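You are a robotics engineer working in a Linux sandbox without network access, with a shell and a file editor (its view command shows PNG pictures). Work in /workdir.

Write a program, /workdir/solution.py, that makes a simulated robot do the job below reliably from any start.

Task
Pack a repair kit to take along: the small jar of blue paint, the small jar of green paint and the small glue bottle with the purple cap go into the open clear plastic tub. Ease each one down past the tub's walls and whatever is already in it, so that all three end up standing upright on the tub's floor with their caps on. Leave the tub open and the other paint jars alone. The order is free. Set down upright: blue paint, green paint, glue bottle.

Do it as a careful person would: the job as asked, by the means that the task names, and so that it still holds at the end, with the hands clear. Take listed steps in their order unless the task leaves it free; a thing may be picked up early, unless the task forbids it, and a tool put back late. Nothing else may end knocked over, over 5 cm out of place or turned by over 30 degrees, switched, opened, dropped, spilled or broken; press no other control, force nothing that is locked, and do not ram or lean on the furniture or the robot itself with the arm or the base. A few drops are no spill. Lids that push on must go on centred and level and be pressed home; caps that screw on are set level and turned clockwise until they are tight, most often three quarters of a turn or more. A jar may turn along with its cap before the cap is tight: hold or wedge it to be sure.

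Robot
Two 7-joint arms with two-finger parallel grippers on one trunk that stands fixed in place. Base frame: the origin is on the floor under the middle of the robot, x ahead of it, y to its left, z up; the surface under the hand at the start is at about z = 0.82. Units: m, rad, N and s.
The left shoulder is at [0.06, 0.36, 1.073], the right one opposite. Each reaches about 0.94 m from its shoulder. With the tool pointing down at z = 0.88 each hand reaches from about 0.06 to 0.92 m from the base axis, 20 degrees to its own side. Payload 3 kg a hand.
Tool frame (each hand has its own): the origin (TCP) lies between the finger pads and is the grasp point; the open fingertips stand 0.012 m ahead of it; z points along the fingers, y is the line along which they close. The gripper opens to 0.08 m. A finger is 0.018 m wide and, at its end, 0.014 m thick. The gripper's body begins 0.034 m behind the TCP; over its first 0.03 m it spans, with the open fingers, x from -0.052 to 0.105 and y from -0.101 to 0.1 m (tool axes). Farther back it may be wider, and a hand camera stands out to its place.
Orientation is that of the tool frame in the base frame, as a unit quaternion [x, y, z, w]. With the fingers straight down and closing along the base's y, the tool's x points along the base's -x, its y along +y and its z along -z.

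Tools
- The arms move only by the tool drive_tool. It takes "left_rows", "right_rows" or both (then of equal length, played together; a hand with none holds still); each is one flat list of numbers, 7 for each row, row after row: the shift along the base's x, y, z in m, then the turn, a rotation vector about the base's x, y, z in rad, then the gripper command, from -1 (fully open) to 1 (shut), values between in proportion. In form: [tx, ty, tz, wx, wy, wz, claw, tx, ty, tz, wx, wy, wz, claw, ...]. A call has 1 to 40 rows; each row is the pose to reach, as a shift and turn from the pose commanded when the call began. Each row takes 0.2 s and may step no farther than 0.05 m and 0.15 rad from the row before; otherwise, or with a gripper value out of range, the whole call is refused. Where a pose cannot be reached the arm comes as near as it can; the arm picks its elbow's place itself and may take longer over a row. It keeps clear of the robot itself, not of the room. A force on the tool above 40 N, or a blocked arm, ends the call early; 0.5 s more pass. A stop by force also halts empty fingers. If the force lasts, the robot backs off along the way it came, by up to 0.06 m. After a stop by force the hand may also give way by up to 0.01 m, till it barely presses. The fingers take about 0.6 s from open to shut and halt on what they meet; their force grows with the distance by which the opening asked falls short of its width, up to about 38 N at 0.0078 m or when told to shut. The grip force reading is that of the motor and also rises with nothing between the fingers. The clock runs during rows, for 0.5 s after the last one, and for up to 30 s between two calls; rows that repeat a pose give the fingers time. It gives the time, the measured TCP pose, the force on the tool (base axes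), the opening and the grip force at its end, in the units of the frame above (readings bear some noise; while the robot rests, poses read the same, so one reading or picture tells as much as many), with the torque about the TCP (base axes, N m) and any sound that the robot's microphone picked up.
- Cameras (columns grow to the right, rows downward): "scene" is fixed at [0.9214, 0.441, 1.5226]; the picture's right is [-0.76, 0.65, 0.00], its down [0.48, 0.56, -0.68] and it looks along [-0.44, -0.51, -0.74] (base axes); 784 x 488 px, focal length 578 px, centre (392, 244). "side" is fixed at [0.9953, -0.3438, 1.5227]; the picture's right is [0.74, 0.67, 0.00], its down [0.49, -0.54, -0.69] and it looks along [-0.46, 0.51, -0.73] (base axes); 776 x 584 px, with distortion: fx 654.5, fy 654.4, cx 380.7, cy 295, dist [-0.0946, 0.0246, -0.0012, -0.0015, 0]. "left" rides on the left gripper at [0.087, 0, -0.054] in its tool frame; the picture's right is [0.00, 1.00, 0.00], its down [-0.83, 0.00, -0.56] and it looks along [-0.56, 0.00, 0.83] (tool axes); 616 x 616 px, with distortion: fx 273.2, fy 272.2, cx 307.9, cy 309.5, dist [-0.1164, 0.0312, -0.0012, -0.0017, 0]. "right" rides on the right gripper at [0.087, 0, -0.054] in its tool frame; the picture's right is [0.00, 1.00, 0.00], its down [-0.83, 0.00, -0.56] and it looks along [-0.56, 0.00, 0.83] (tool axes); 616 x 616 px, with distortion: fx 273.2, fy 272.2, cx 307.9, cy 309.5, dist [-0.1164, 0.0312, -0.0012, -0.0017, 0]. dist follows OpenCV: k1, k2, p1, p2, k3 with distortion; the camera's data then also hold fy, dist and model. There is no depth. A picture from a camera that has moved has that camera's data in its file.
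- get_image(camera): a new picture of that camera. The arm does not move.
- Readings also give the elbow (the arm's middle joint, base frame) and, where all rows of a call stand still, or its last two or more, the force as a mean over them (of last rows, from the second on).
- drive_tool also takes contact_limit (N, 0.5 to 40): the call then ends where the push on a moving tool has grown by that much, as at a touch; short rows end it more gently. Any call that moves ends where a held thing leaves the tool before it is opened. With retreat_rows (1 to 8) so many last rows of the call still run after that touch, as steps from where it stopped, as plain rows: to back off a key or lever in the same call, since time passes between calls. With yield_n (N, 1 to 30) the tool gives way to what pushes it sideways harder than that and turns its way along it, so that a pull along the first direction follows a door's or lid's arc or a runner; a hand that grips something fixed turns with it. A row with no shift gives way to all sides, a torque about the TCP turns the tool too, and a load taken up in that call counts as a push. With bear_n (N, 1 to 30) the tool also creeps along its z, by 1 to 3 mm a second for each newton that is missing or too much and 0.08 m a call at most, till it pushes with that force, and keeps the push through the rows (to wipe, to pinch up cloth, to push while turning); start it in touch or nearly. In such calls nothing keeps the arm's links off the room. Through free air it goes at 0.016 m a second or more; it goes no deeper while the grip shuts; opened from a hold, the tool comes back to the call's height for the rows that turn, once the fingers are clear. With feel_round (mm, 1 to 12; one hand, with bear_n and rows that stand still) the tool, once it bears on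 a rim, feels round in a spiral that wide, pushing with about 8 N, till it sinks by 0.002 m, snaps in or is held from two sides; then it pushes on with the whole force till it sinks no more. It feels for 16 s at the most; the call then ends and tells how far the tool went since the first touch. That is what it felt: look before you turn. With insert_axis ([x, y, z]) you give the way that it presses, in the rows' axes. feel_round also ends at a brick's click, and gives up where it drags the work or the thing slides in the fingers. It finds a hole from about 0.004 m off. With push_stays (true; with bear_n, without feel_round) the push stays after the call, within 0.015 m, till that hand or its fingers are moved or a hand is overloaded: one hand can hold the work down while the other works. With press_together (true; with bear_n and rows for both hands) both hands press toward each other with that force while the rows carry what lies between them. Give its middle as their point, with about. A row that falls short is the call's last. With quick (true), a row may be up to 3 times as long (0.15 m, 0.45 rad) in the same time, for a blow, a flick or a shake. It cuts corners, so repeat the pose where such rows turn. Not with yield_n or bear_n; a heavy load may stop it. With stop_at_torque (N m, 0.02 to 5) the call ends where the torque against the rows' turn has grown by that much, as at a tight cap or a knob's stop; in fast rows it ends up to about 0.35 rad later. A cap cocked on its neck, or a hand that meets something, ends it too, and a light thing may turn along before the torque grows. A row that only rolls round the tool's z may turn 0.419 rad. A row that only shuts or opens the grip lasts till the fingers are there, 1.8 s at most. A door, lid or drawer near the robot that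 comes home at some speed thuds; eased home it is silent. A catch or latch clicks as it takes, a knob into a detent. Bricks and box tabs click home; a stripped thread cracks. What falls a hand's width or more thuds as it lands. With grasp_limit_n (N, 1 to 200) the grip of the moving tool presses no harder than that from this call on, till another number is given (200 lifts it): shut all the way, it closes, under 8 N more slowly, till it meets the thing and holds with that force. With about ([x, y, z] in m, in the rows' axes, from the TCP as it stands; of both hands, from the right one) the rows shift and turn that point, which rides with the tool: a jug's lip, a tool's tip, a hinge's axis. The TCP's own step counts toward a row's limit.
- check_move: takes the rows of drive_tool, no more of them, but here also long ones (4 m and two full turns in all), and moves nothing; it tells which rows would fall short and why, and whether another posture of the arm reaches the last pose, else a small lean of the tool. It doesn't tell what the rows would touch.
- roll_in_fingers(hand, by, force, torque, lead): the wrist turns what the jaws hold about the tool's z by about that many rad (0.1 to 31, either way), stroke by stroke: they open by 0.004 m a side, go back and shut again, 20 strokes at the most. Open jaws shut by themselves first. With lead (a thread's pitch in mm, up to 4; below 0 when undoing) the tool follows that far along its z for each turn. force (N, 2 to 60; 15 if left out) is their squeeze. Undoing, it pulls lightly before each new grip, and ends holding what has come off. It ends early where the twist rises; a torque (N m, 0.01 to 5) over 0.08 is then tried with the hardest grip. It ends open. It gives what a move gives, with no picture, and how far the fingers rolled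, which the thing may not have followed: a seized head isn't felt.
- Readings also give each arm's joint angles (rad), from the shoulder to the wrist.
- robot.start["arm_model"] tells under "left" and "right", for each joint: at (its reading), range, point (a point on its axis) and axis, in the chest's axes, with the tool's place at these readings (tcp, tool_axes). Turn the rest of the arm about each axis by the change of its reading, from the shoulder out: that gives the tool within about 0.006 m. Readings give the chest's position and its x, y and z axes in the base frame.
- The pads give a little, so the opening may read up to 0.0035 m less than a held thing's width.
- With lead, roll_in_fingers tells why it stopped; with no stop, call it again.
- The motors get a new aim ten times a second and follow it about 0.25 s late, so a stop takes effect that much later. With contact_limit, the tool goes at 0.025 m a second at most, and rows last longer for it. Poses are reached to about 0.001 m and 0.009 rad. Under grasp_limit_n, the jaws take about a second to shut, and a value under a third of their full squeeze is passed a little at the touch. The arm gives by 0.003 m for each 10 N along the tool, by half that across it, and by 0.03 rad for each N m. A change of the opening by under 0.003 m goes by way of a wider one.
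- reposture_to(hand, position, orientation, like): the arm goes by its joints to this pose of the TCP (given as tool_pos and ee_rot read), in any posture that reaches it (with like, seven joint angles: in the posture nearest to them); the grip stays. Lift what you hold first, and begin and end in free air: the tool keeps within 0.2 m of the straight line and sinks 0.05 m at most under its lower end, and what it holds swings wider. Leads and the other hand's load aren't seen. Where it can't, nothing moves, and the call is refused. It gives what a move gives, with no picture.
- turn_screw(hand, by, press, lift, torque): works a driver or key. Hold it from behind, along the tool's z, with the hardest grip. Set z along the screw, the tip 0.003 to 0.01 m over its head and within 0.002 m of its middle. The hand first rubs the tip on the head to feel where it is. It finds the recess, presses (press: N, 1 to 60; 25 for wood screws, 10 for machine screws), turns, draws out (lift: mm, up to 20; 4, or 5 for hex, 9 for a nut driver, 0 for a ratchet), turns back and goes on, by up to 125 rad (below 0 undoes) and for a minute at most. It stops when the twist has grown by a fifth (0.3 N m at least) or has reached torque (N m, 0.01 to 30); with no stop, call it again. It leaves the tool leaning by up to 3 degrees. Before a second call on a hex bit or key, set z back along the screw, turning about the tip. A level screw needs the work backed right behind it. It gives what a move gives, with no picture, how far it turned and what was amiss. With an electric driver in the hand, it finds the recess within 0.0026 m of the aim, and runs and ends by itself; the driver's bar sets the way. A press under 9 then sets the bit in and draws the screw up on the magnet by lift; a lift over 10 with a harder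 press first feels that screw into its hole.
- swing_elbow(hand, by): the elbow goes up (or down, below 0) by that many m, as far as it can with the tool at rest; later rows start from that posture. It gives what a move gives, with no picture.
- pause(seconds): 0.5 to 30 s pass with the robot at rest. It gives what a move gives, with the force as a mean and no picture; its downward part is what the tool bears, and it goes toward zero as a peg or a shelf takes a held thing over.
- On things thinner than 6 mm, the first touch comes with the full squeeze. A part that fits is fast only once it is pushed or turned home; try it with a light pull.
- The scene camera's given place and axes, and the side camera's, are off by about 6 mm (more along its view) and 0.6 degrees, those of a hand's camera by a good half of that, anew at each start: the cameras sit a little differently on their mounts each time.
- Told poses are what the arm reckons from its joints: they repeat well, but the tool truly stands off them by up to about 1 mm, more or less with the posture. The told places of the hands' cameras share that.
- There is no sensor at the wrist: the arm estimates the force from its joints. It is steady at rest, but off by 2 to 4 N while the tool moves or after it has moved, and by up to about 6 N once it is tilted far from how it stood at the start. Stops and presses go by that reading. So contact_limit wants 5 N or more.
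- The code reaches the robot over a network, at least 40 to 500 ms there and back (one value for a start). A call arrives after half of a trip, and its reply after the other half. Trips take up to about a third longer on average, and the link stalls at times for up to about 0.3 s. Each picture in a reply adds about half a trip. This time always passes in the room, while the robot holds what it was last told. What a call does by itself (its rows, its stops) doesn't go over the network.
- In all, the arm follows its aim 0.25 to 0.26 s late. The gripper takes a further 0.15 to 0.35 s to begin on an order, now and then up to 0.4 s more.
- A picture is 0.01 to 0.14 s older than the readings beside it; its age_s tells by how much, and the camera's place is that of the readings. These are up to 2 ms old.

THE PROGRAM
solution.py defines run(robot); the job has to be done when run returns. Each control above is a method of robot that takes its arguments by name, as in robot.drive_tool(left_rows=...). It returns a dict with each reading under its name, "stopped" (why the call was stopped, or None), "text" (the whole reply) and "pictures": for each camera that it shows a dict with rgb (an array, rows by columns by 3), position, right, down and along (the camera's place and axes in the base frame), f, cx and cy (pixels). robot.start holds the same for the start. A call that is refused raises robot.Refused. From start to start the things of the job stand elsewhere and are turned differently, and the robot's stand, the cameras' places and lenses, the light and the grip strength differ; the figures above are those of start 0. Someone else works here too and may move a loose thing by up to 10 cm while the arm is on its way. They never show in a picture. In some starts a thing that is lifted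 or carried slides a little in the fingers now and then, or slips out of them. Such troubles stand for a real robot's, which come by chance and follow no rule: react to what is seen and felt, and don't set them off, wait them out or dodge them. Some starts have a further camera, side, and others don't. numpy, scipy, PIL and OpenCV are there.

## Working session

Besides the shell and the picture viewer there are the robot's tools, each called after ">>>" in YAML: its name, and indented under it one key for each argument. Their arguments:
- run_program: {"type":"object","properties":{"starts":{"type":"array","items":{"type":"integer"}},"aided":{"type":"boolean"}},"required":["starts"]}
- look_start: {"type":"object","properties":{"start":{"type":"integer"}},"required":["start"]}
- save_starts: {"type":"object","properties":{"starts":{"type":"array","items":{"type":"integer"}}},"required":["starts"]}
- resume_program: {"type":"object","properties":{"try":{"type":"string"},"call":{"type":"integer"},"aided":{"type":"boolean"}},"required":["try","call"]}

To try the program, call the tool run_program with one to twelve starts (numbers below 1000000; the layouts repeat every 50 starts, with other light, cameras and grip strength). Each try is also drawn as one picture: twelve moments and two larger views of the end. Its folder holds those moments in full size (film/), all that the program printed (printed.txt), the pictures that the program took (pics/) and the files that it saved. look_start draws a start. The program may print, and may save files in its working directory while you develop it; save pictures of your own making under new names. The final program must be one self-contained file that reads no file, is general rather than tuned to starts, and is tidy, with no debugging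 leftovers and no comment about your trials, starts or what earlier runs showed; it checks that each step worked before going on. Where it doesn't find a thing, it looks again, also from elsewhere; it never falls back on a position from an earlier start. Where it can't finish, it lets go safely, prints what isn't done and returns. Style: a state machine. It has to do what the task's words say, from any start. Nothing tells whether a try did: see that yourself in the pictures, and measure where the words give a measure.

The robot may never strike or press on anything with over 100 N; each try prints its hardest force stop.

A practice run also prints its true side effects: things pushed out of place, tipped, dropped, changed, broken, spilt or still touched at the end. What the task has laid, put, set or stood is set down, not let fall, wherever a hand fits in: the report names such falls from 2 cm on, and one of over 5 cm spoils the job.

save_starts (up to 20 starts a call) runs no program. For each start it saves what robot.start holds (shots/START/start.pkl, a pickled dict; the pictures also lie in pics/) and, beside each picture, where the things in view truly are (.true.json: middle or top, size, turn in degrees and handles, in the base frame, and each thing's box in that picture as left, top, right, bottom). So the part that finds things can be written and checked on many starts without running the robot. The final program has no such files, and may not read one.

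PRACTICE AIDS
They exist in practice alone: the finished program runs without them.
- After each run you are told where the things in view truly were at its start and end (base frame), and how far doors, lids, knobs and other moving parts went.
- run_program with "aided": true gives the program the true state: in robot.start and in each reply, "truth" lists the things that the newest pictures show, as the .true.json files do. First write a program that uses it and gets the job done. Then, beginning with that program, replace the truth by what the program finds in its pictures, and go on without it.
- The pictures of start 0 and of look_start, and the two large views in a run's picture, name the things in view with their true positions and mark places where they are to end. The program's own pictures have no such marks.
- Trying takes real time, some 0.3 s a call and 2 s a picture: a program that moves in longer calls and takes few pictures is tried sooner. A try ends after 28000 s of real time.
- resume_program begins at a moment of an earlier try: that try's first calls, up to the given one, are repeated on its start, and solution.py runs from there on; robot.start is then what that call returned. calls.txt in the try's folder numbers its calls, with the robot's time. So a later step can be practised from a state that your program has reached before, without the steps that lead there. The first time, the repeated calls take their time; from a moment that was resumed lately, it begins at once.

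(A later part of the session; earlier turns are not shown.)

```bash
cd /workdir; cat > summ.py <<'E'
import json,glob,pickle,os,sys
import numpy as np
for s in sorted(int(x) for x in os.listdir('shots')):
    th={}
    for f in glob.glob(f'shots/{s}/pics/*.true.json'):
        for t in json.load(open(f))['things']: th[t['name']]=t
    st=pickle.load(open(f'shots/{s}/start.pkl','rb'))
    print('==',s,list(st['pictures']),st['left_tool_pos'],st['right_tool_pos'],st['chest position'],st['chest axes'][0])
    for n,t in sorted(th.items()):
        if any(k in n for k in ['paint pot','glue bottle','tub','box']) or n=='lid':
            print('   ',n,t.get('centre',t.get('top')),t.get('size'),t.get('yaw'),t.get('foot_top_z'))
E
python3 summ.py
```

```text
== 0 ['scene', 'right', 'left', 'side'] [0.4774, 0.2252, 1.0868] [0.6285, -0.2399, 1.1296] [0.0001, -0.0, 1.0729] [1.0, -0.0002, 0.0]
    carry box [0.668, 0.1, 0.824] [0.13, 0.058] -78.0 None
    lid [0.68, -0.5, 0.833] [0.17, 0.098, 0.017] -90.0 [0.82, 0.847]
    moss green paint pot [0.7, -0.13, 0.845] [0.034, 0.034, 0.05] -90.0 [0.82, 0.87]
    slate blue paint pot [0.7, 0.25, 0.845] [0.034, 0.034, 0.05] -90.0 [0.82, 0.87]
    storage tub [0.668, 0.1, 0.85] [0.162, 0.09, 0.061] -78.0 [0.82, 0.881]
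    super glue bottle [0.66, -0.23, 0.862] [0.027, 0.027, 0.085] -90.0 [0.82, 0.905]
    yellow ochre paint pot [0.66, 0.35, 0.845] [0.034, 0.034, 0.05] -90.0 [0.82, 0.87]
== 1 ['scene', 'right', 'left', 'side'] [0.5035, 0.2491, 1.1171] [0.6274, -0.217, 1.1408] [-0.0, 0.0001, 1.073] [1.0, -0.0002, 0.0]
    carry box [0.701, 0.102, 0.824] [0.13, 0.058] -6.0 None
    lid [0.78, -0.5, 0.833] [0.17, 0.098, 0.017] -90.0 [0.82, 0.847]
    moss green paint pot [0.8, -0.13, 0.845] [0.034, 0.034, 0.05] -90.0 [0.82, 0.87]
    slate blue paint pot [0.8, 0.25, 0.845] [0.034, 0.034, 0.05] -90.0 [0.82, 0.87]
    storage tub [0.701, 0.102, 0.85] [0.162, 0.09, 0.061] -6.0 [0.82, 0.881]
    super glue bottle [0.76, -0.23, 0.862] [0.027, 0.027, 0.085] -90.0 [0.82, 0.905]
    yellow ochre paint pot [0.76, 0.35, 0.845] [0.034, 0.034, 0.05] -90.0 [0.82, 0.87]
== 2 ['scene', 'right', 'left', 'side'] [0.6075, 0.2311, 1.1129] [0.5804, -0.2805, 1.1209] [-0.0002, 0.0001, 1.0728] [1.0, 0.0, 0.0]
    carry box [0.7, 0.11, 0.824] [0.13, 0.058] 63.0 None
    lid [0.68, -0.5, 0.833] [0.17, 0.098, 0.017] -90.0 [0.82, 0.847]
    moss green paint pot [0.7, -0.13, 0.845] [0.034, 0.034, 0.05] -90.0 [0.82, 0.87]
    slate blue paint pot [0.7, 0.25, 0.845] [0.034, 0.034, 0.05] -90.0 [0.82, 0.87]
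    storage tub [0.7, 0.11, 0.85] [0.162, 0.09, 0.061] 63.0 [0.82, 0.881]
    super glue bottle [0.66, -0.23, 0.862] [0.027, 0.027, 0.085] -90.0 [0.82, 0.905]
    yellow ochre paint pot [0.66, 0.35, 0.845] [0.034, 0.034, 0.05] -90.0 [0.82, 0.87]
== 3 ['scene', 'right', 'left', 'side'] [0.5701, 0.3354, 1.0703] [0.6091, -0.2067, 1.0936] [0.0, 0.0002, 1.0731] [1.0, -0.0002, 0.0]
    carry box [0.65, 0.1, 0.824] [0.13, 0.058] 99.0 None
    lid [0.73, -0.45, 0.833] [0.17, 0.098, 0.017] -90.0 [0.82, 0.847]
    moss green paint pot [0.75, -0.08, 0.845] [0.034, 0.034, 0.05] -90.0 [0.82, 0.87]
    slate blue paint pot [0.75, 0.3, 0.845] [0.034, 0.034, 0.05] -90.0 [0.82, 0.87]
    storage tub [0.65, 0.1, 0.85] [0.162, 0.09, 0.061] 99.0 [0.82, 0.881]
    super glue bottle [0.71, -0.18, 0.862] [0.027, 0.027, 0.085] -90.0 [0.82, 0.905]
    yellow ochre paint pot [0.71, 0.4, 0.845] [0.034, 0.034, 0.05] -90.0 [0.82, 0.87]
== 4 ['scene', 'right', 'left', 'side'] [0.5641, 0.2231, 1.1379] [0.4473, -0.2527, 1.1652] [-0.0002, 0.0001, 1.0731] [1.0, -0.0002, 0.0]
    carry box [0.63, -0.011, 0.824] [0.13, 0.058] -96.0 None
    moss green paint pot [0.7, -0.13, 0.845] [0.034, 0.034, 0.05] -90.0 [0.82, 0.87]
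    slate blue paint pot [0.7, 0.25, 0.845] [0.034, 0.034, 0.05] -90.0 [0.82, 0.87]
    storage tub [0.63, -0.011, 0.85] [0.162, 0.09, 0.061] -96.0 [0.82, 0.881]
    super glue bottle [0.66, -0.23, 0.862] [0.027, 0.027, 0.085] -90.0 [0.82, 0.905]
    yellow ochre paint pot [0.66, 0.35, 0.845] [0.034, 0.034, 0.05] -90.0 [0.82, 0.87]
== 5 ['scene', 'right', 'left', 'side'] [0.6003, 0.2626, 1.1421] [0.6238, -0.2153, 1.0828] [-0.0, -0.0001, 1.073] [1.0, -0.0002, 0.0]
    carry box [0.702, 0.018, 0.824] [0.13, 0.058] 49.0 None
    lid [0.73, -0.5, 0.833] [0.17, 0.098, 0.017] -90.0 [0.82, 0.847]
    moss green paint pot [0.75, -0.13, 0.845] [0.034, 0.034, 0.05] -90.0 [0.82, 0.87]
    slate blue paint pot [0.75, 0.25, 0.845] [0.034, 0.034, 0.05] -90.0 [0.82, 0.87]
    storage tub [0.702, 0.018, 0.85] [0.162, 0.09, 0.061] 49.0 [0.82, 0.881]
    super glue bottle [0.71, -0.23, 0.862] [0.027, 0.027, 0.085] -90.0 [0.82, 0.905]
    yellow ochre paint pot [0.71, 0.35, 0.845] [0.034, 0.034, 0.05] -90.0 [0.82, 0.87]
== 6 ['scene', 'right', 'left', 'side'] [0.4603, 0.297, 1.077] [0.6675, -0.1692, 1.0678] [0.0001, -0.0002, 1.0731] [1.0, 0.0, 0.0]
    carry box [0.789, 0.173, 0.824] [0.13, 0.058] -87.0 None
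    lid [0.73, -0.45, 0.833] [0.17, 0.098, 0.017] -90.0 [0.82, 0.847]
    moss green paint pot [0.75, -0.08, 0.845] [0.034, 0.034, 0.05] -90.0 [0.82, 0.87]
    slate blue paint pot [0.75, 0.3, 0.845] [0.034, 0.034, 0.05] -90.0 [0.82, 0.87]
    storage tub [0.789, 0.173, 0.85] [0.162, 0.09, 0.061] -87.0 [0.82, 0.881]
    super glue bottle [0.71, -0.18, 0.862] [0.027, 0.027, 0.085] -90.0 [0.82, 0.905]
    yellow ochre paint pot [0.71, 0.4, 0.845] [0.034, 0.034, 0.05] -90.0 [0.82, 0.87]
== 7 ['scene', 'right', 'left', 'side'] [0.5136, 0.2515, 1.1019] [0.4657, -0.2341, 1.1586] [0.0, 0.0001, 1.0729] [1.0, 0.0, 0.0]
    carry box [0.714, 0.028, 0.824] [0.13, 0.058] 25.0 None
    moss green paint pot [0.8, -0.13, 0.845] [0.034, 0.034, 0.05] -90.0 [0.82, 0.87]
    slate blue paint pot [0.8, 0.25, 0.845] [0.034, 0.034, 0.05] -90.0 [0.82, 0.87]
    storage tub [0.714, 0.028, 0.85] [0.162, 0.09, 0.061] 25.0 [0.82, 0.881]
    super glue bottle [0.76, -0.23, 0.862] [0.027, 0.027, 0.085] -90.0 [0.82, 0.905]
    yellow ochre paint pot [0.76, 0.35, 0.845] [0.034, 0.034, 0.05] -90.0 [0.82, 0.87]
== 8 ['scene', 'right', 'left', 'side'] [0.3567, 0.6569, 1.0629] [0.5141, -0.1707, 1.061] [0.0001, 0.0, 1.073] [1.0, -0.0002, 0.0]
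    carry box [0.655, 0.091, 0.824] [0.13, 0.058] 36.0 None
    moss green paint pot [0.75, -0.13, 0.845] [0.034, 0.034, 0.05] -90.0 [0.82, 0.87]
    slate blue paint pot [0.75, 0.25, 0.845] [0.034, 0.034, 0.05] -90.0 [0.82, 0.87]
    storage tub [0.655, 0.091, 0.85] [0.162, 0.09, 0.061] 36.0 [0.82, 0.881]
    super glue bottle [0.71, -0.23, 0.862] [0.027, 0.027, 0.085] -90.0 [0.82, 0.905]
== 9 ['scene', 'right', 'left', 'side'] [0.4759, 0.2608, 1.0627] [0.5036, -0.2186, 1.1077] [-0.0003, -0.0001, 1.0729] [1.0, -0.0002, 0.0]
    carry box [0.746, 0.115, 0.824] [0.13, 0.058] -26.0 None
    moss green paint pot [0.8, -0.13, 0.845] [0.034, 0.034, 0.05] -90.0 [0.82, 0.87]
    slate blue paint pot [0.8, 0.25, 0.845] [0.034, 0.034, 0.05] -90.0 [0.82, 0.87]
    storage tub [0.746, 0.115, 0.85] [0.162, 0.09, 0.061] -26.0 [0.82, 0.881]
    super glue bottle [0.76, -0.23, 0.862] [0.027, 0.027, 0.085] -90.0 [0.82, 0.905]
    yellow ochre paint pot [0.76, 0.35, 0.845] [0.034, 0.034, 0.05] -90.0 [0.82, 0.87]
== 10 ['scene', 'right', 'left', 'side'] [0.5324, 0.2886, 1.0842] [0.5346, -0.2705, 1.1492] [-0.0001, -0.0001, 1.073] [1.0, 0.0, 0.0]
    carry box [0.78, 0.104, 0.824] [0.13, 0.058] 180.0 None
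    lid [0.73, -0.5, 0.833] [0.17, 0.098, 0.017] -90.0 [0.82, 0.847]
    moss green paint pot [0.75, -0.13, 0.845] [0.034, 0.034, 0.05] -90.0 [0.82, 0.87]
    slate blue paint pot [0.75, 0.25, 0.845] [0.034, 0.034, 0.05] -90.0 [0.82, 0.87]
    storage tub [0.78, 0.104, 0.85] [0.162, 0.09, 0.061] 180.0 [0.82, 0.881]
    super glue bottle [0.71, -0.23, 0.862] [0.027, 0.027, 0.085] -90.0 [0.82, 0.905]
    yellow ochre paint pot [0.71, 0.35, 0.845] [0.034, 0.034, 0.05] -90.0 [0.82, 0.87]
== 11 ['scene', 'right', 'left', 'side'] [0.581, 0.2725, 1.114] [0.5666, -0.2497, 1.0981] [-0.0, 0.0001, 1.073] [1.0, -0.0002, 0.0]
    carry box [0.766, 0.127, 0.824] [0.13, 0.058] -168.0 None
    lid [0.78, -0.5, 0.833] [0.17, 0.098, 0.017] -90.0 [0.82, 0.847]
    moss green paint pot [0.8, -0.13, 0.845] [0.034, 0.034, 0.05] -90.0 [0.82, 0.87]
    slate blue paint pot [0.8, 0.25, 0.845] [0.034, 0.034, 0.05] -90.0 [0.82, 0.87]
    storage tub [0.766, 0.127, 0.85] [0.162, 0.09, 0.061] -168.0 [0.82, 0.881]
    super glue bottle [0.76, -0.23, 0.862] [0.027, 0.027, 0.085] -90.0 [0.82, 0.905]
    yellow ochre paint pot [0.76, 0.35, 0.845] [0.034, 0.034, 0.05] -90.0 [0.82, 0.87]
== 12 ['scene', 'right', 'left', 'side'] [0.6193, 0.235, 1.1507] [0.5923, -0.2979, 1.0932] [0.0001, -0.0001, 1.073] [1.0, -0.0002, 0.0]
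    carry box [0.733, 0.072, 0.824] [0.13, 0.058] -95.0 None
    lid [0.68, -0.55, 0.833] [0.17, 0.098, 0.017] -90.0 [0.82, 0.847]
    moss green paint pot [0.7, -0.18, 0.845] [0.034, 0.034, 0.05] -90.0 [0.82, 0.87]
    slate blue paint pot [0.7, 0.2, 0.845] [0.034, 0.034, 0.05] -90.0 [0.82, 0.87]
    storage tub [0.733, 0.072, 0.85] [0.162, 0.09, 0.061] -95.0 [0.82, 0.881]
    super glue bottle [0.66, -0.28, 0.862] [0.027, 0.027, 0.085] -90.0 [0.82, 0.905]
    yellow ochre paint pot [0.66, 0.3, 0.845] [0.034, 0.034, 0.05] -90.0 [0.82, 0.87]
== 13 ['scene', 'right', 'left', 'side'] [0.4655, 0.2392, 1.1179] [0.5397, -0.1992, 1.1207] [0.0002, 0.0, 1.0732] [1.0, -0.0002, 0.0]
    carry box [0.769, 0.095, 0.824] [0.13, 0.058] -88.0 None
    moss green paint pot [0.75, -0.13, 0.845] [0.034, 0.034, 0.05] -90.0 [0.82, 0.87]
    slate blue paint pot [0.75, 0.25, 0.845] [0.034, 0.034, 0.05] -90.0 [0.82, 0.87]
    storage tub [0.769, 0.095, 0.85] [0.162, 0.09, 0.061] -88.0 [0.82, 0.881]
    super glue bottle [0.71, -0.23, 0.862] [0.027, 0.027, 0.085] -90.0 [0.82, 0.905]
    yellow ochre paint pot [0.71, 0.35, 0.845] [0.034, 0.034, 0.05] -90.0 [0.82, 0.87]
== 14 ['scene', 'right', 'left', 'side'] [0.6585, 0.215, 1.1277] [0.6208, -0.2389, 1.0949] [-0.0001, 0.0, 1.0729] [1.0, -0.0002, 0.0]
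    carry box [0.706, 0.0, 0.824] [0.13, 0.058] 129.0 None
    lid [0.78, -0.5, 0.833] [0.17, 0.098, 0.017] -90.0 [0.82, 0.847]
    moss green paint pot [0.8, -0.13, 0.845] [0.034, 0.034, 0.05] -90.0 [0.82, 0.87]
    slate blue paint pot [0.8, 0.25, 0.845] [0.034, 0.034, 0.05] -90.0 [0.82, 0.87]
    storage tub [0.706, 0.0, 0.85] [0.162, 0.09, 0.061] 129.0 [0.82, 0.881]
    super glue bottle [0.76, -0.23, 0.862] [0.027, 0.027, 0.085] -90.0 [0.82, 0.905]
    yellow ochre paint pot [0.76, 0.35, 0.845] [0.034, 0.034, 0.05] -90.0 [0.82, 0.87]
== 15 ['scene', 'right', 'left', 'side'] [0.5746, 0.2732, 1.1133] [0.5127, -0.1543, 1.0771] [0.0001, 0.0001, 1.0731] [1.0, -0.0002, 0.0]
    carry box [0.715, 0.195, 0.824] [0.13, 0.058] -178.0 None
    moss green paint pot [0.8, -0.08, 0.845] [0.034, 0.034, 0.05] -90.0 [0.82, 0.87]
    slate blue paint pot [0.8, 0.3, 0.845] [0.034, 0.034, 0.05] -90.0 [0.82, 0.87]
    storage tub [0.715, 0.195, 0.85] [0.162, 0.09, 0.061] -178.0 [0.82, 0.881]
    super glue bottle [0.76, -0.18, 0.862] [0.027, 0.027, 0.085] -90.0 [0.82, 0.905]
    yellow ochre paint pot [0.76, 0.4, 0.845] [0.034, 0.034, 0.05] -90.0 [0.82, 0.87]
== 16 ['scene', 'right', 'left', 'side'] [0.5605, 0.342, 1.1086] [0.6232, -0.1891, 1.1647] [-0.0001, -0.0001, 1.073] [1.0, -0.0002, 0.0]
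    carry box [0.729, 0.075, 0.824] [0.13, 0.058] -177.0 None
    lid [0.68, -0.45, 0.833] [0.17, 0.098, 0.017] -90.0 [0.82, 0.847]
    moss green paint pot [0.7, -0.08, 0.845] [0.034, 0.034, 0.05] -90.0 [0.82, 0.87]
    slate blue paint pot [0.7, 0.3, 0.845] [0.034, 0.034, 0.05] -90.0 [0.82, 0.87]
    storage tub [0.729, 0.075, 0.85] [0.162, 0.09, 0.061] -177.0 [0.82, 0.881]
    super glue bottle [0.66, -0.18, 0.862] [0.027, 0.027, 0.085] -90.0 [0.82, 0.905]
    yellow ochre paint pot [0.66, 0.4, 0.845] [0.034, 0.034, 0.05] -90.0 [0.82, 0.87]
== 17 ['scene', 'right', 'left', 'side'] [0.4895, 0.2227, 1.1435] [0.5719, -0.2823, 1.1658] [0.0, 0.0001, 1.073] [1.0, 0.0, 0.0]
    carry box [0.745, 0.008, 0.824] [0.13, 0.058] 9.0 None
    lid [0.73, -0.45, 0.833] [0.17, 0.098, 0.017] -90.0 [0.82, 0.847]
    moss green paint pot [0.75, -0.08, 0.845] [0.034, 0.034, 0.05] -90.0 [0.82, 0.87]
    slate blue paint pot [0.75, 0.3, 0.845] [0.034, 0.034, 0.05] -90.0 [0.82, 0.87]
    storage tub [0.745, 0.008, 0.85] [0.162, 0.09, 0.061] 9.0 [0.82, 0.881]
    super glue bottle [0.71, -0.18, 0.862] [0.027, 0.027, 0.085] -90.0 [0.82, 0.905]
    yellow ochre paint pot [0.71, 0.4, 0.845] [0.034, 0.034, 0.05] -90.0 [0.82, 0.87]
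== 18 ['scene', 'right', 'left', 'side'] [0.4902, 0.2409, 1.1234] [0.5998, -0.2742, 1.0967] [0.0001, 0.0001, 1.073] [1.0, -0.0002, 0.0]
    carry box [0.783, 0.014, 0.824] [0.13, 0.058] -60.0 None
    lid [0.78, -0.5, 0.833] [0.17, 0.098, 0.017] -90.0 [0.82, 0.847]
    moss green paint pot [0.8, -0.13, 0.845] [0.034, 0.034, 0.05] -90.0 [0.82, 0.87]
    slate blue paint pot [0.8, 0.25, 0.845] [0.034, 0.034, 0.05] -90.0 [0.82, 0.87]
    storage tub [0.783, 0.014, 0.85] [0.162, 0.09, 0.061] -60.0 [0.82, 0.881]
    super glue bottle [0.76, -0.23, 0.862] [0.027, 0.027, 0.085] -90.0 [0.82, 0.905]
    yellow ochre paint pot [0.76, 0.35, 0.845] [0.034, 0.034, 0.05] -90.0 [0.82, 0.87]
== 19 ['scene', 'right', 'left', 'side'] [0.6336, 0.2269, 1.0577] [0.6182, -0.2665, 1.1521] [0.0001, -0.0001, 1.0729] [1.0, 0.0, 0.0]
    carry box [0.759, 0.053, 0.824] [0.13, 0.058] -156.0 None
    moss green paint pot [0.8, -0.18, 0.845] [0.034, 0.034, 0.05] -90.0 [0.82, 0.87]
    slate blue paint pot [0.8, 0.2, 0.845] [0.034, 0.034, 0.05] -90.0 [0.82, 0.87]
    storage tub [0.759, 0.053, 0.85] [0.162, 0.09, 0.061] -156.0 [0.82, 0.881]
    super glue bottle [0.76, -0.28, 0.862] [0.027, 0.027, 0.085] -90.0 [0.82, 0.905]
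    yellow ochre paint pot [0.76, 0.3, 0.845] [0.034, 0.034, 0.05] -90.0 [0.82, 0.87]
== 20 ['scene', 'right', 'left', 'side'] [0.6226, 0.2561, 1.0646] [0.58, -0.3386, 1.0661] [-0.0, 0.0001, 1.0728] [1.0, 0.0, 0.0]
    carry box [0.7, 0.01, 0.824] [0.13, 0.058] -96.0 None
    lid [0.78, -0.55, 0.833] [0.17, 0.098, 0.017] -90.0 [0.82, 0.847]
    moss green paint pot [0.8, -0.18, 0.845] [0.034, 0.034, 0.05] -90.0 [0.82, 0.87]
    slate blue paint pot [0.8, 0.2, 0.845] [0.034, 0.034, 0.05] -90.0 [0.82, 0.87]
    storage tub [0.7, 0.01, 0.85] [0.162, 0.09, 0.061] -96.0 [0.82, 0.881]
    super glue bottle [0.76, -0.28, 0.862] [0.027, 0.027, 0.085] -90.0 [0.82, 0.905]
    yellow ochre paint pot [0.76, 0.3, 0.845] [0.034, 0.034, 0.05] -90.0 [0.82, 0.87]
== 21 ['scene', 'right', 'left', 'side'] [0.6426, 0.26, 1.1094] [0.4568, -0.2721, 1.1278] [-0.0001, -0.0002, 1.073] [1.0, -0.0002, 0.0]
    carry box [0.709, -0.019, 0.824] [0.13, 0.058] -6.0 None
    moss green paint pot [0.8, -0.13, 0.845] [0.034, 0.034, 0.05] -90.0 [0.82, 0.87]
    slate blue paint pot [0.8, 0.25, 0.845] [0.034, 0.034, 0.05] -90.0 [0.82, 0.87]
    storage tub [0.709, -0.019, 0.85] [0.162, 0.09, 0.061] -6.0 [0.82, 0.881]
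    super glue bottle [0.76, -0.23, 0.862] [0.027, 0.027, 0.085] -90.0 [0.82, 0.905]
    yellow ochre paint pot [0.76, 0.35, 0.845] [0.034, 0.034, 0.05] -90.0 [0.82, 0.87]
== 22 ['scene', 'right', 'left', 'side'] [0.6423, 0.257, 1.1301] [0.4847, -0.1868, 1.0625] [0.0001, -0.0, 1.073] [1.0, -0.0002, 0.0]
    carry box [0.721, 0.073, 0.824] [0.13, 0.058] -110.0 None
    lid [0.68, -0.5, 0.833] [0.17, 0.098, 0.017] -90.0 [0.82, 0.847]
    moss green paint pot [0.7, -0.13, 0.845] [0.034, 0.034, 0.05] -90.0 [0.82, 0.87]
    slate blue paint pot [0.7, 0.25, 0.845] [0.034, 0.034, 0.05] -90.0 [0.82, 0.87]
    storage tub [0.721, 0.073, 0.85] [0.162, 0.09, 0.061] -110.0 [0.82, 0.881]
    super glue bottle [0.66, -0.23, 0.862] [0.027, 0.027, 0.085] -90.0 [0.82, 0.905]
    yellow ochre paint pot [0.66, 0.35, 0.845] [0.034, 0.034, 0.05] -90.0 [0.82, 0.87]
== 23 ['scene', 'right', 'left', 'side'] [0.4677, 0.2837, 1.1072] [0.5207, -0.2317, 1.0825] [0.0, -0.0002, 1.0731] [1.0, -0.0002, 0.0]
    carry box [0.756, 0.122, 0.824] [0.13, 0.058] -95.0 None
    lid [0.73, -0.5, 0.833] [0.17, 0.098, 0.017] -90.0 [0.82, 0.847]
    moss green paint pot [0.75, -0.13, 0.845] [0.034, 0.034, 0.05] -90.0 [0.82, 0.87]
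    slate blue paint pot [0.75, 0.25, 0.845] [0.034, 0.034, 0.05] -90.0 [0.82, 0.87]
    storage tub [0.756, 0.122, 0.85] [0.162, 0.09, 0.061] -95.0 [0.82, 0.881]
    super glue bottle [0.71, -0.23, 0.862] [0.027, 0.027, 0.085] -90.0 [0.82, 0.905]
    yellow ochre paint pot [0.71, 0.35, 0.845] [0.034, 0.034, 0.05] -90.0 [0.82, 0.87]
== 24 ['scene', 'right', 'left', 'side'] [0.4591, 0.3057, 1.0878] [0.5796, -0.126, 1.0815] [0.0, -0.0001, 1.0731] [1.0, -0.0002, 0.0]
    carry box [0.654, 0.162, 0.824] [0.13, 0.058] 18.0 None
    lid [0.73, -0.45, 0.833] [0.17, 0.098, 0.017] -90.0 [0.82, 0.847]
    moss green paint pot [0.75, -0.08, 0.845] [0.034, 0.034, 0.05] -90.0 [0.82, 0.87]
    slate blue paint pot [0.75, 0.3, 0.845] [0.034, 0.034, 0.05] -90.0 [0.82, 0.87]
    storage tub [0.654, 0.162, 0.85] [0.162, 0.09, 0.061] 18.0 [0.82, 0.881]
    super glue bottle [0.71, -0.18, 0.862] [0.027, 0.027, 0.085] -90.0 [0.82, 0.905]
    yellow ochre paint pot [0.71, 0.4, 0.845] [0.034, 0.034, 0.05] -90.0 [0.82, 0.87]
== 25 ['scene', 'right', 'left', 'side'] [0.5668, 0.2149, 1.0731] [0.5585, -0.2725, 1.1346] [0.0001, -0.0001, 1.0729] [1.0, 0.0, 0.0]
    carry box [0.711, -0.039, 0.824] [0.13, 0.058] 31.0 None
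    lid [0.68, -0.55, 0.833] [0.17, 0.098, 0.017] -90.0 [0.82, 0.847]
    moss green paint pot [0.7, -0.18, 0.845] [0.034, 0.034, 0.05] -90.0 [0.82, 0.87]
    slate blue paint pot [0.7, 0.2, 0.845] [0.034, 0.034, 0.05] -90.0 [0.82, 0.87]
    storage tub [0.711, -0.039, 0.85] [0.162, 0.09, 0.061] 31.0 [0.82, 0.881]
    super glue bottle [0.66, -0.28, 0.862] [0.027, 0.027, 0.085] -90.0 [0.82, 0.905]
    yellow ochre paint pot [0.66, 0.3, 0.845] [0.034, 0.034, 0.05] -90.0 [0.82, 0.87]
== 26 ['scene', 'right', 'left', 'side'] [0.626, 0.2926, 1.0815] [0.6118, -0.2068, 1.0779] [0.0001, -0.0001, 1.0729] [1.0, -0.0002, 0.0]
    carry box [0.781, 0.105, 0.824] [0.13, 0.058] 19.0 None
    lid [0.78, -0.5, 0.833] [0.17, 0.098, 0.017] -90.0 [0.82, 0.847]
    moss green paint pot [0.8, -0.13, 0.845] [0.034, 0.034, 0.05] -90.0 [0.82, 0.87]
    slate blue paint pot [0.8, 0.25, 0.845] [0.034, 0.034, 0.05] -90.0 [0.82, 0.87]
    storage tub [0.781, 0.105, 0.85] [0.162, 0.09, 0.061] 19.0 [0.82, 0.881]
    super glue bottle [0.76, -0.23, 0.862] [0.027, 0.027, 0.085] -90.0 [0.82, 0.905]
    yellow ochre paint pot [0.76, 0.35, 0.845] [0.034, 0.034, 0.05] -90.0 [0.82, 0.87]
== 27 ['scene', 'right', 'left', 'side'] [0.3727, 0.6405, 1.0633] [0.5193, -0.1984, 1.0884] [0.0, 0.0, 1.0732] [1.0, -0.0002, 0.0]
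    carry box [0.763, 0.012, 0.824] [0.13, 0.058] 22.0 None
    lid [0.73, -0.5, 0.833] [0.17, 0.098, 0.017] -90.0 [0.82, 0.847]
    moss green paint pot [0.75, -0.13, 0.845] [0.034, 0.034, 0.05] -90.0 [0.82, 0.87]
    slate blue paint pot [0.75, 0.25, 0.845] [0.034, 0.034, 0.05] -90.0 [0.82, 0.87]
    storage tub [0.763, 0.012, 0.85] [0.162, 0.09, 0.061] 22.0 [0.82, 0.881]
    super glue bottle [0.71, -0.23, 0.862] [0.027, 0.027, 0.085] -90.0 [0.82, 0.905]
== 28 ['scene', 'right', 'left', 'side'] [0.6015, 0.2341, 1.0598] [0.5241, -0.2508, 1.1405] [-0.0, -0.0, 1.073] [1.0, -0.0002, 0.0]
    carry box [0.697, 0.064, 0.824] [0.13, 0.058] 33.0 None
    lid [0.73, -0.5, 0.833] [0.17, 0.098, 0.017] -90.0 [0.82, 0.847]
    moss green paint pot [0.75, -0.13, 0.845] [0.034, 0.034, 0.05] -90.0 [0.82, 0.87]
    slate blue paint pot [0.75, 0.25, 0.845] [0.034, 0.034, 0.05] -90.0 [0.82, 0.87]
    storage tub [0.697, 0.064, 0.85] [0.162, 0.09, 0.061] 33.0 [0.82, 0.881]
    super glue bottle [0.71, -0.23, 0.862] [0.027, 0.027, 0.085] -90.0 [0.82, 0.905]
    yellow ochre paint pot [0.71, 0.35, 0.845] [0.034, 0.034, 0.05] -90.0 [0.82, 0.87]
== 29 ['scene', 'right', 'left', 'side'] [0.5493, 0.2552, 1.1092] [0.5248, -0.2816, 1.1546] [0.0001, -0.0001, 1.073] [1.0, 0.0, 0.0]
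    carry box [0.798, -0.006, 0.824] [0.13, 0.058] 46.0 None
    moss green paint pot [0.8, -0.13, 0.845] [0.034, 0.034, 0.05] -90.0 [0.82, 0.87]
    slate blue paint pot [0.8, 0.25, 0.845] [0.034, 0.034, 0.05] -90.0 [0.82, 0.87]
    storage tub [0.798, -0.006, 0.85] [0.162, 0.09, 0.061] 46.0 [0.82, 0.881]
    super glue bottle [0.76, -0.23, 0.862] [0.027, 0.027, 0.085] -90.0 [0.82, 0.905]
    yellow ochre paint pot [0.76, 0.35, 0.845] [0.034, 0.034, 0.05] -90.0 [0.82, 0.87]
```

```bash
cd /workdir; cat > mont.py <<'E'
import pickle,sys,numpy as np,cv2
cam=sys.argv[1]; ss=[int(x) for x in sys.argv[3:]]
ims=[]
for s in ss:
    st=pickle.load(open(f'shots/{s}/start.pkl','rb'))
    im=st['pictures'][cam]['rgb'][:,:,::-1].copy()
    im=cv2.resize(im,(640,int(640*im.shape[0]/im.shape[1])))
    cv2.putText(im,str(s),(5,20),0,.7,(0,255,255),2)
    ims.append(im)
h=max(i.shape[0] for i in ims)
ims=[np.pad(i,((0,h-i.shape[0]),(0,0),(0,0))) for i in ims]
while len(ims)%3: ims.append(ims[0]*0)
cv2.imwrite(sys.argv[2],np.vstack([np.hstack(ims[i:i+3]) for i in range(0,len(ims),3)]))
E
mkdir -p v; python3 mont.py scene v/a.png 0 1 2 3 4 5 6 7 8; python3 mont.py left v/b.png 0 1 2 3 4 5; python3 - <<'E'
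import pickle
for s in range(30):
    st=pickle.load(open(f'/workdir/shots/{s}/start.pkl','rb'))
    print(s,st['left_ee_rot'],st['right_ee_rot'],[(c,p['rgb'].shape[:2],p['f'],p['position'].round(2).tolist() if c in('scene','side') else '', p.get('model')) for c,p in st['pictures'].items()])
E
```

```text
0 [0.0, 1.0, 0.0, 0.0] [0.0, 1.0, 0.0, 0.0] [('scene', (488, 784), 577.5, [0.92, 0.44, 1.52], None), ('right', (616, 616), 273.2, '', 'radial'), ('left', (616, 616), 273.2, '', 'radial'), ('side', (584, 776), 654.5, [1.0, -0.34, 1.52], 'radial')]
1 [0.0, 1.0, 0.0, 0.0] [0.0, 1.0, 0.0, 0.001] [('scene', (488, 784), 583.8, [1.11, 0.38, 1.5], None), ('right', (616, 616), 273.2, '', 'radial'), ('left', (616, 616), 273.2, '', 'radial'), ('side', (584, 776), 723.4, [1.07, -0.52, 1.9], 'radial')]
2 [0.0, 1.0, 0.0, 0.0] [0.0, 1.0, 0.0, 0.0] [('scene', (488, 784), 613.1, [0.9, -0.56, 1.43], None), ('right', (616, 616), 273.2, '', 'radial'), ('left', (616, 616), 273.2, '', 'radial'), ('side', (584, 776), 646.1, [1.0, 0.48, 1.43], 'radial')]
3 [0.0, 1.0, 0.0, 0.0] [0.0, 1.0, 0.0, 0.0] [('scene', (488, 784), 670.4, [1.11, 0.07, 1.57], None), ('right', (616, 616), 273.2, '', 'radial'), ('left', (616, 616), 273.2, '', 'radial'), ('side', (584, 776), 723.4, [1.3, 0.81, 2.12], 'radial')]
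4 [0.0, 1.0, 0.0, 0.0] [0.0, 1.0, 0.0, 0.0] [('scene', (488, 784), 590.9, [0.79, -0.61, 1.4], None), ('right', (616, 616), 273.2, '', 'radial'), ('left', (616, 616), 273.2, '', 'radial'), ('side', (584, 776), 534.5, [0.9, 0.35, 1.6], 'radial')]
5 [0.001, 1.0, 0.0, 0.0] [0.0, 1.0, 0.0, 0.0] [('scene', (488, 784), 560.8, [1.0, -0.38, 1.53], None), ('right', (616, 616), 273.2, '', 'radial'), ('left', (616, 616), 273.2, '', 'radial'), ('side', (584, 776), 642.0, [1.0, 0.4, 1.53], 'radial')]
6 [0.0, 1.0, 0.0, 0.0] [0.0, 1.0, 0.0, 0.0] [('scene', (488, 784), 590.5, [0.99, 0.55, 1.45], None), ('right', (616, 616), 273.2, '', 'radial'), ('left', (616, 616), 273.2, '', 'radial'), ('side', (584, 776), 706.5, [1.13, -0.29, 1.45], 'radial')]
7 [0.0, 1.0, 0.0, 0.0] [0.0, 1.0, 0.0, 0.0] [('scene', (488, 784), 670.4, [1.05, 0.61, 1.86], None), ('right', (616, 616), 273.2, '', 'radial'), ('left', (616, 616), 273.2, '', 'radial'), ('side', (584, 776), 663.7, [1.13, -0.1, 1.59], 'radial')]
8 [0.0, 1.0, 0.0, 0.0] [0.001, 1.0, -0.001, -0.001] [('scene', (488, 784), 644.5, [1.02, 0.84, 1.53], None), ('right', (616, 616), 273.2, '', 'radial'), ('left', (616, 616), 273.2, '', 'radial'), ('side', (584, 776), 645.4, [1.17, -0.23, 1.57], 'radial')]
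9 [0.0, 1.0, 0.0, 0.0] [0.001, 1.0, 0.0, 0.0] [('scene', (488, 784), 600.5, [1.16, 0.28, 1.51], None), ('right', (616, 616), 273.2, '', 'radial'), ('left', (616, 616), 273.2, '', 'radial'), ('side', (584, 776), 598.0, [0.7, -0.57, 1.51], 'radial')]
10 [0.0, 1.0, 0.0, 0.0] [0.0, 1.0, 0.0, 0.0] [('scene', (488, 784), 670.4, [0.82, -0.93, 1.62], None), ('right', (616, 616), 273.2, '', 'radial'), ('left', (616, 616), 273.2, '', 'radial'), ('side', (584, 776), 663.7, [1.21, 0.36, 1.43], 'radial')]
11 [0.001, 1.0, 0.0, 0.0] [0.0, 1.0, 0.0, 0.0] [('scene', (488, 784), 670.4, [1.28, 0.29, 1.36], None), ('right', (616, 616), 273.2, '', 'radial'), ('left', (616, 616), 273.2, '', 'radial'), ('side', (584, 776), 622.9, [0.91, -0.53, 1.48], 'radial')]
12 [0.0, 1.0, 0.0, 0.0] [0.0, 1.0, 0.0, 0.0] [('scene', (488, 784), 561.6, [0.94, -0.4, 1.57], None), ('right', (616, 616), 273.2, '', 'radial'), ('left', (616, 616), 273.2, '', 'radial'), ('side', (584, 776), 693.2, [1.06, 0.38, 1.45], 'radial')]
13 [0.001, 1.0, 0.0, 0.0] [0.0, 1.0, -0.001, -0.001] [('scene', (488, 784), 577.8, [0.76, 0.66, 1.38], None), ('right', (616, 616), 273.2, '', 'radial'), ('left', (616, 616), 273.2, '', 'radial'), ('side', (584, 776), 723.4, [1.11, -0.69, 1.71], 'radial')]
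14 [0.0, 1.0, 0.0, 0.0] [0.001, 1.0, 0.0, 0.0] [('scene', (488, 784), 670.4, [1.25, 0.52, 1.8], None), ('right', (616, 616), 273.2, '', 'radial'), ('left', (616, 616), 273.2, '', 'radial'), ('side', (584, 776), 723.4, [1.32, -0.83, 2.08], 'radial')]
15 [0.0, 1.0, 0.0, 0.001] [0.0, 1.0, 0.0, 0.0] [('scene', (488, 784), 625.2, [1.18, 0.43, 1.43], None), ('right', (616, 616), 273.2, '', 'radial'), ('left', (616, 616), 273.2, '', 'radial'), ('side', (584, 776), 658.8, [1.05, -0.2, 1.61], 'radial')]
16 [0.0, 1.0, 0.001, 0.0] [0.001, 1.0, 0.0, 0.0] [('scene', (488, 784), 528.2, [0.78, 0.62, 1.49], None), ('right', (616, 616), 273.2, '', 'radial'), ('left', (616, 616), 273.2, '', 'radial'), ('side', (584, 776), 692.9, [1.07, -0.28, 1.49], 'radial')]
17 [0.0, 1.0, 0.0, 0.0] [0.001, 1.0, 0.001, 0.001] [('scene', (488, 784), 629.6, [1.22, 0.35, 1.44], None), ('right', (616, 616), 273.2, '', 'radial'), ('left', (616, 616), 273.2, '', 'radial'), ('side', (584, 776), 716.6, [0.97, -0.56, 1.44], 'radial')]
18 [0.0, 1.0, 0.0, 0.0] [0.001, 1.0, 0.0, 0.001] [('scene', (488, 784), 646.4, [1.11, -0.51, 1.38], None), ('right', (616, 616), 273.2, '', 'radial'), ('left', (616, 616), 273.2, '', 'radial'), ('side', (584, 776), 637.3, [1.01, 0.3, 1.63], 'radial')]
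19 [0.0, 1.0, 0.0, 0.0] [0.001, 1.0, 0.0, 0.001] [('scene', (488, 784), 670.4, [0.24, -0.52, 1.41], None), ('right', (616, 616), 273.2, '', 'radial'), ('left', (616, 616), 273.2, '', 'radial'), ('side', (584, 776), 580.1, [0.84, 0.53, 1.49], 'radial')]
20 [0.0, 1.0, 0.0, 0.0] [0.0, 1.0, 0.0, 0.0] [('scene', (488, 784), 670.4, [1.0, -0.94, 1.57], None), ('right', (616, 616), 273.2, '', 'radial'), ('left', (616, 616), 273.2, '', 'radial'), ('side', (584, 776), 684.3, [1.11, 0.44, 1.39], 'radial')]
21 [0.0, 1.0, 0.0, 0.0] [0.0, 1.0, 0.001, -0.001] [('scene', (488, 784), 552.8, [0.9, -0.45, 1.6], None), ('right', (616, 616), 273.2, '', 'radial'), ('left', (616, 616), 273.2, '', 'radial'), ('side', (584, 776), 552.6, [0.98, 0.47, 1.54], 'radial')]
22 [0.0, 1.0, 0.0, 0.0] [0.0, 1.0, 0.0, 0.0] [('scene', (488, 784), 620.9, [0.93, -0.57, 1.35], None), ('right', (616, 616), 273.2, '', 'radial'), ('left', (616, 616), 273.2, '', 'radial'), ('side', (584, 776), 723.4, [1.19, 0.34, 1.35], 'radial')]
23 [0.003, 1.0, 0.001, -0.001] [0.002, 1.0, -0.001, 0.001] [('scene', (488, 784), 602.3, [0.99, 0.33, 1.6], None), ('right', (616, 616), 273.2, '', 'radial'), ('left', (616, 616), 273.2, '', 'radial'), ('side', (584, 776), 567.3, [0.78, -0.43, 1.61], 'radial')]
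24 [0.001, 1.0, 0.001, -0.001] [0.0, 1.0, 0.0, 0.0] [('scene', (488, 784), 638.2, [1.0, 0.49, 1.5], None), ('right', (616, 616), 273.2, '', 'radial'), ('left', (616, 616), 273.2, '', 'radial'), ('side', (584, 776), 680.6, [1.13, -0.17, 1.5], 'radial')]
25 [0.001, 1.0, 0.0, 0.0] [0.0, 1.0, 0.0, 0.0] [('scene', (488, 784), 584.4, [0.97, 0.36, 1.56], None), ('right', (616, 616), 273.2, '', 'radial'), ('left', (616, 616), 273.2, '', 'radial'), ('side', (584, 776), 604.0, [0.84, -0.52, 1.56], 'radial')]
26 [0.0, 1.0, 0.0, 0.0] [0.0, 1.0, 0.0, 0.001] [('scene', (488, 784), 590.6, [1.09, 0.31, 1.56], None), ('right', (616, 616), 273.2, '', 'radial'), ('left', (616, 616), 273.2, '', 'radial'), ('side', (584, 776), 653.8, [1.05, -0.5, 1.38], 'radial')]
27 [0.0, 1.0, 0.0, 0.0] [0.0, 1.0, 0.0, 0.0] [('scene', (488, 784), 648.4, [1.11, 0.7, 1.62], None), ('right', (616, 616), 273.2, '', 'radial'), ('left', (616, 616), 273.2, '', 'radial'), ('side', (584, 776), 723.4, [0.39, 0.73, 1.76], 'radial')]
28 [0.0, 1.0, 0.001, -0.001] [0.001, 1.0, 0.0, 0.0] [('scene', (488, 784), 590.5, [0.86, -0.6, 1.4], None), ('right', (616, 616), 273.2, '', 'radial'), ('left', (616, 616), 273.2, '', 'radial'), ('side', (584, 776), 586.4, [1.01, 0.43, 1.5], 'radial')]
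29 [0.0, 1.0, 0.0, 0.0] [0.0, 1.0, 0.0, 0.0] [('scene', (488, 784), 670.4, [1.0, 0.6, 1.93], None), ('right', (616, 616), 273.2, '', 'radial'), ('left', (616, 616), 273.2, '', 'radial'), ('side', (584, 776), 617.1, [0.84, -0.47, 1.64], 'radial')]
```

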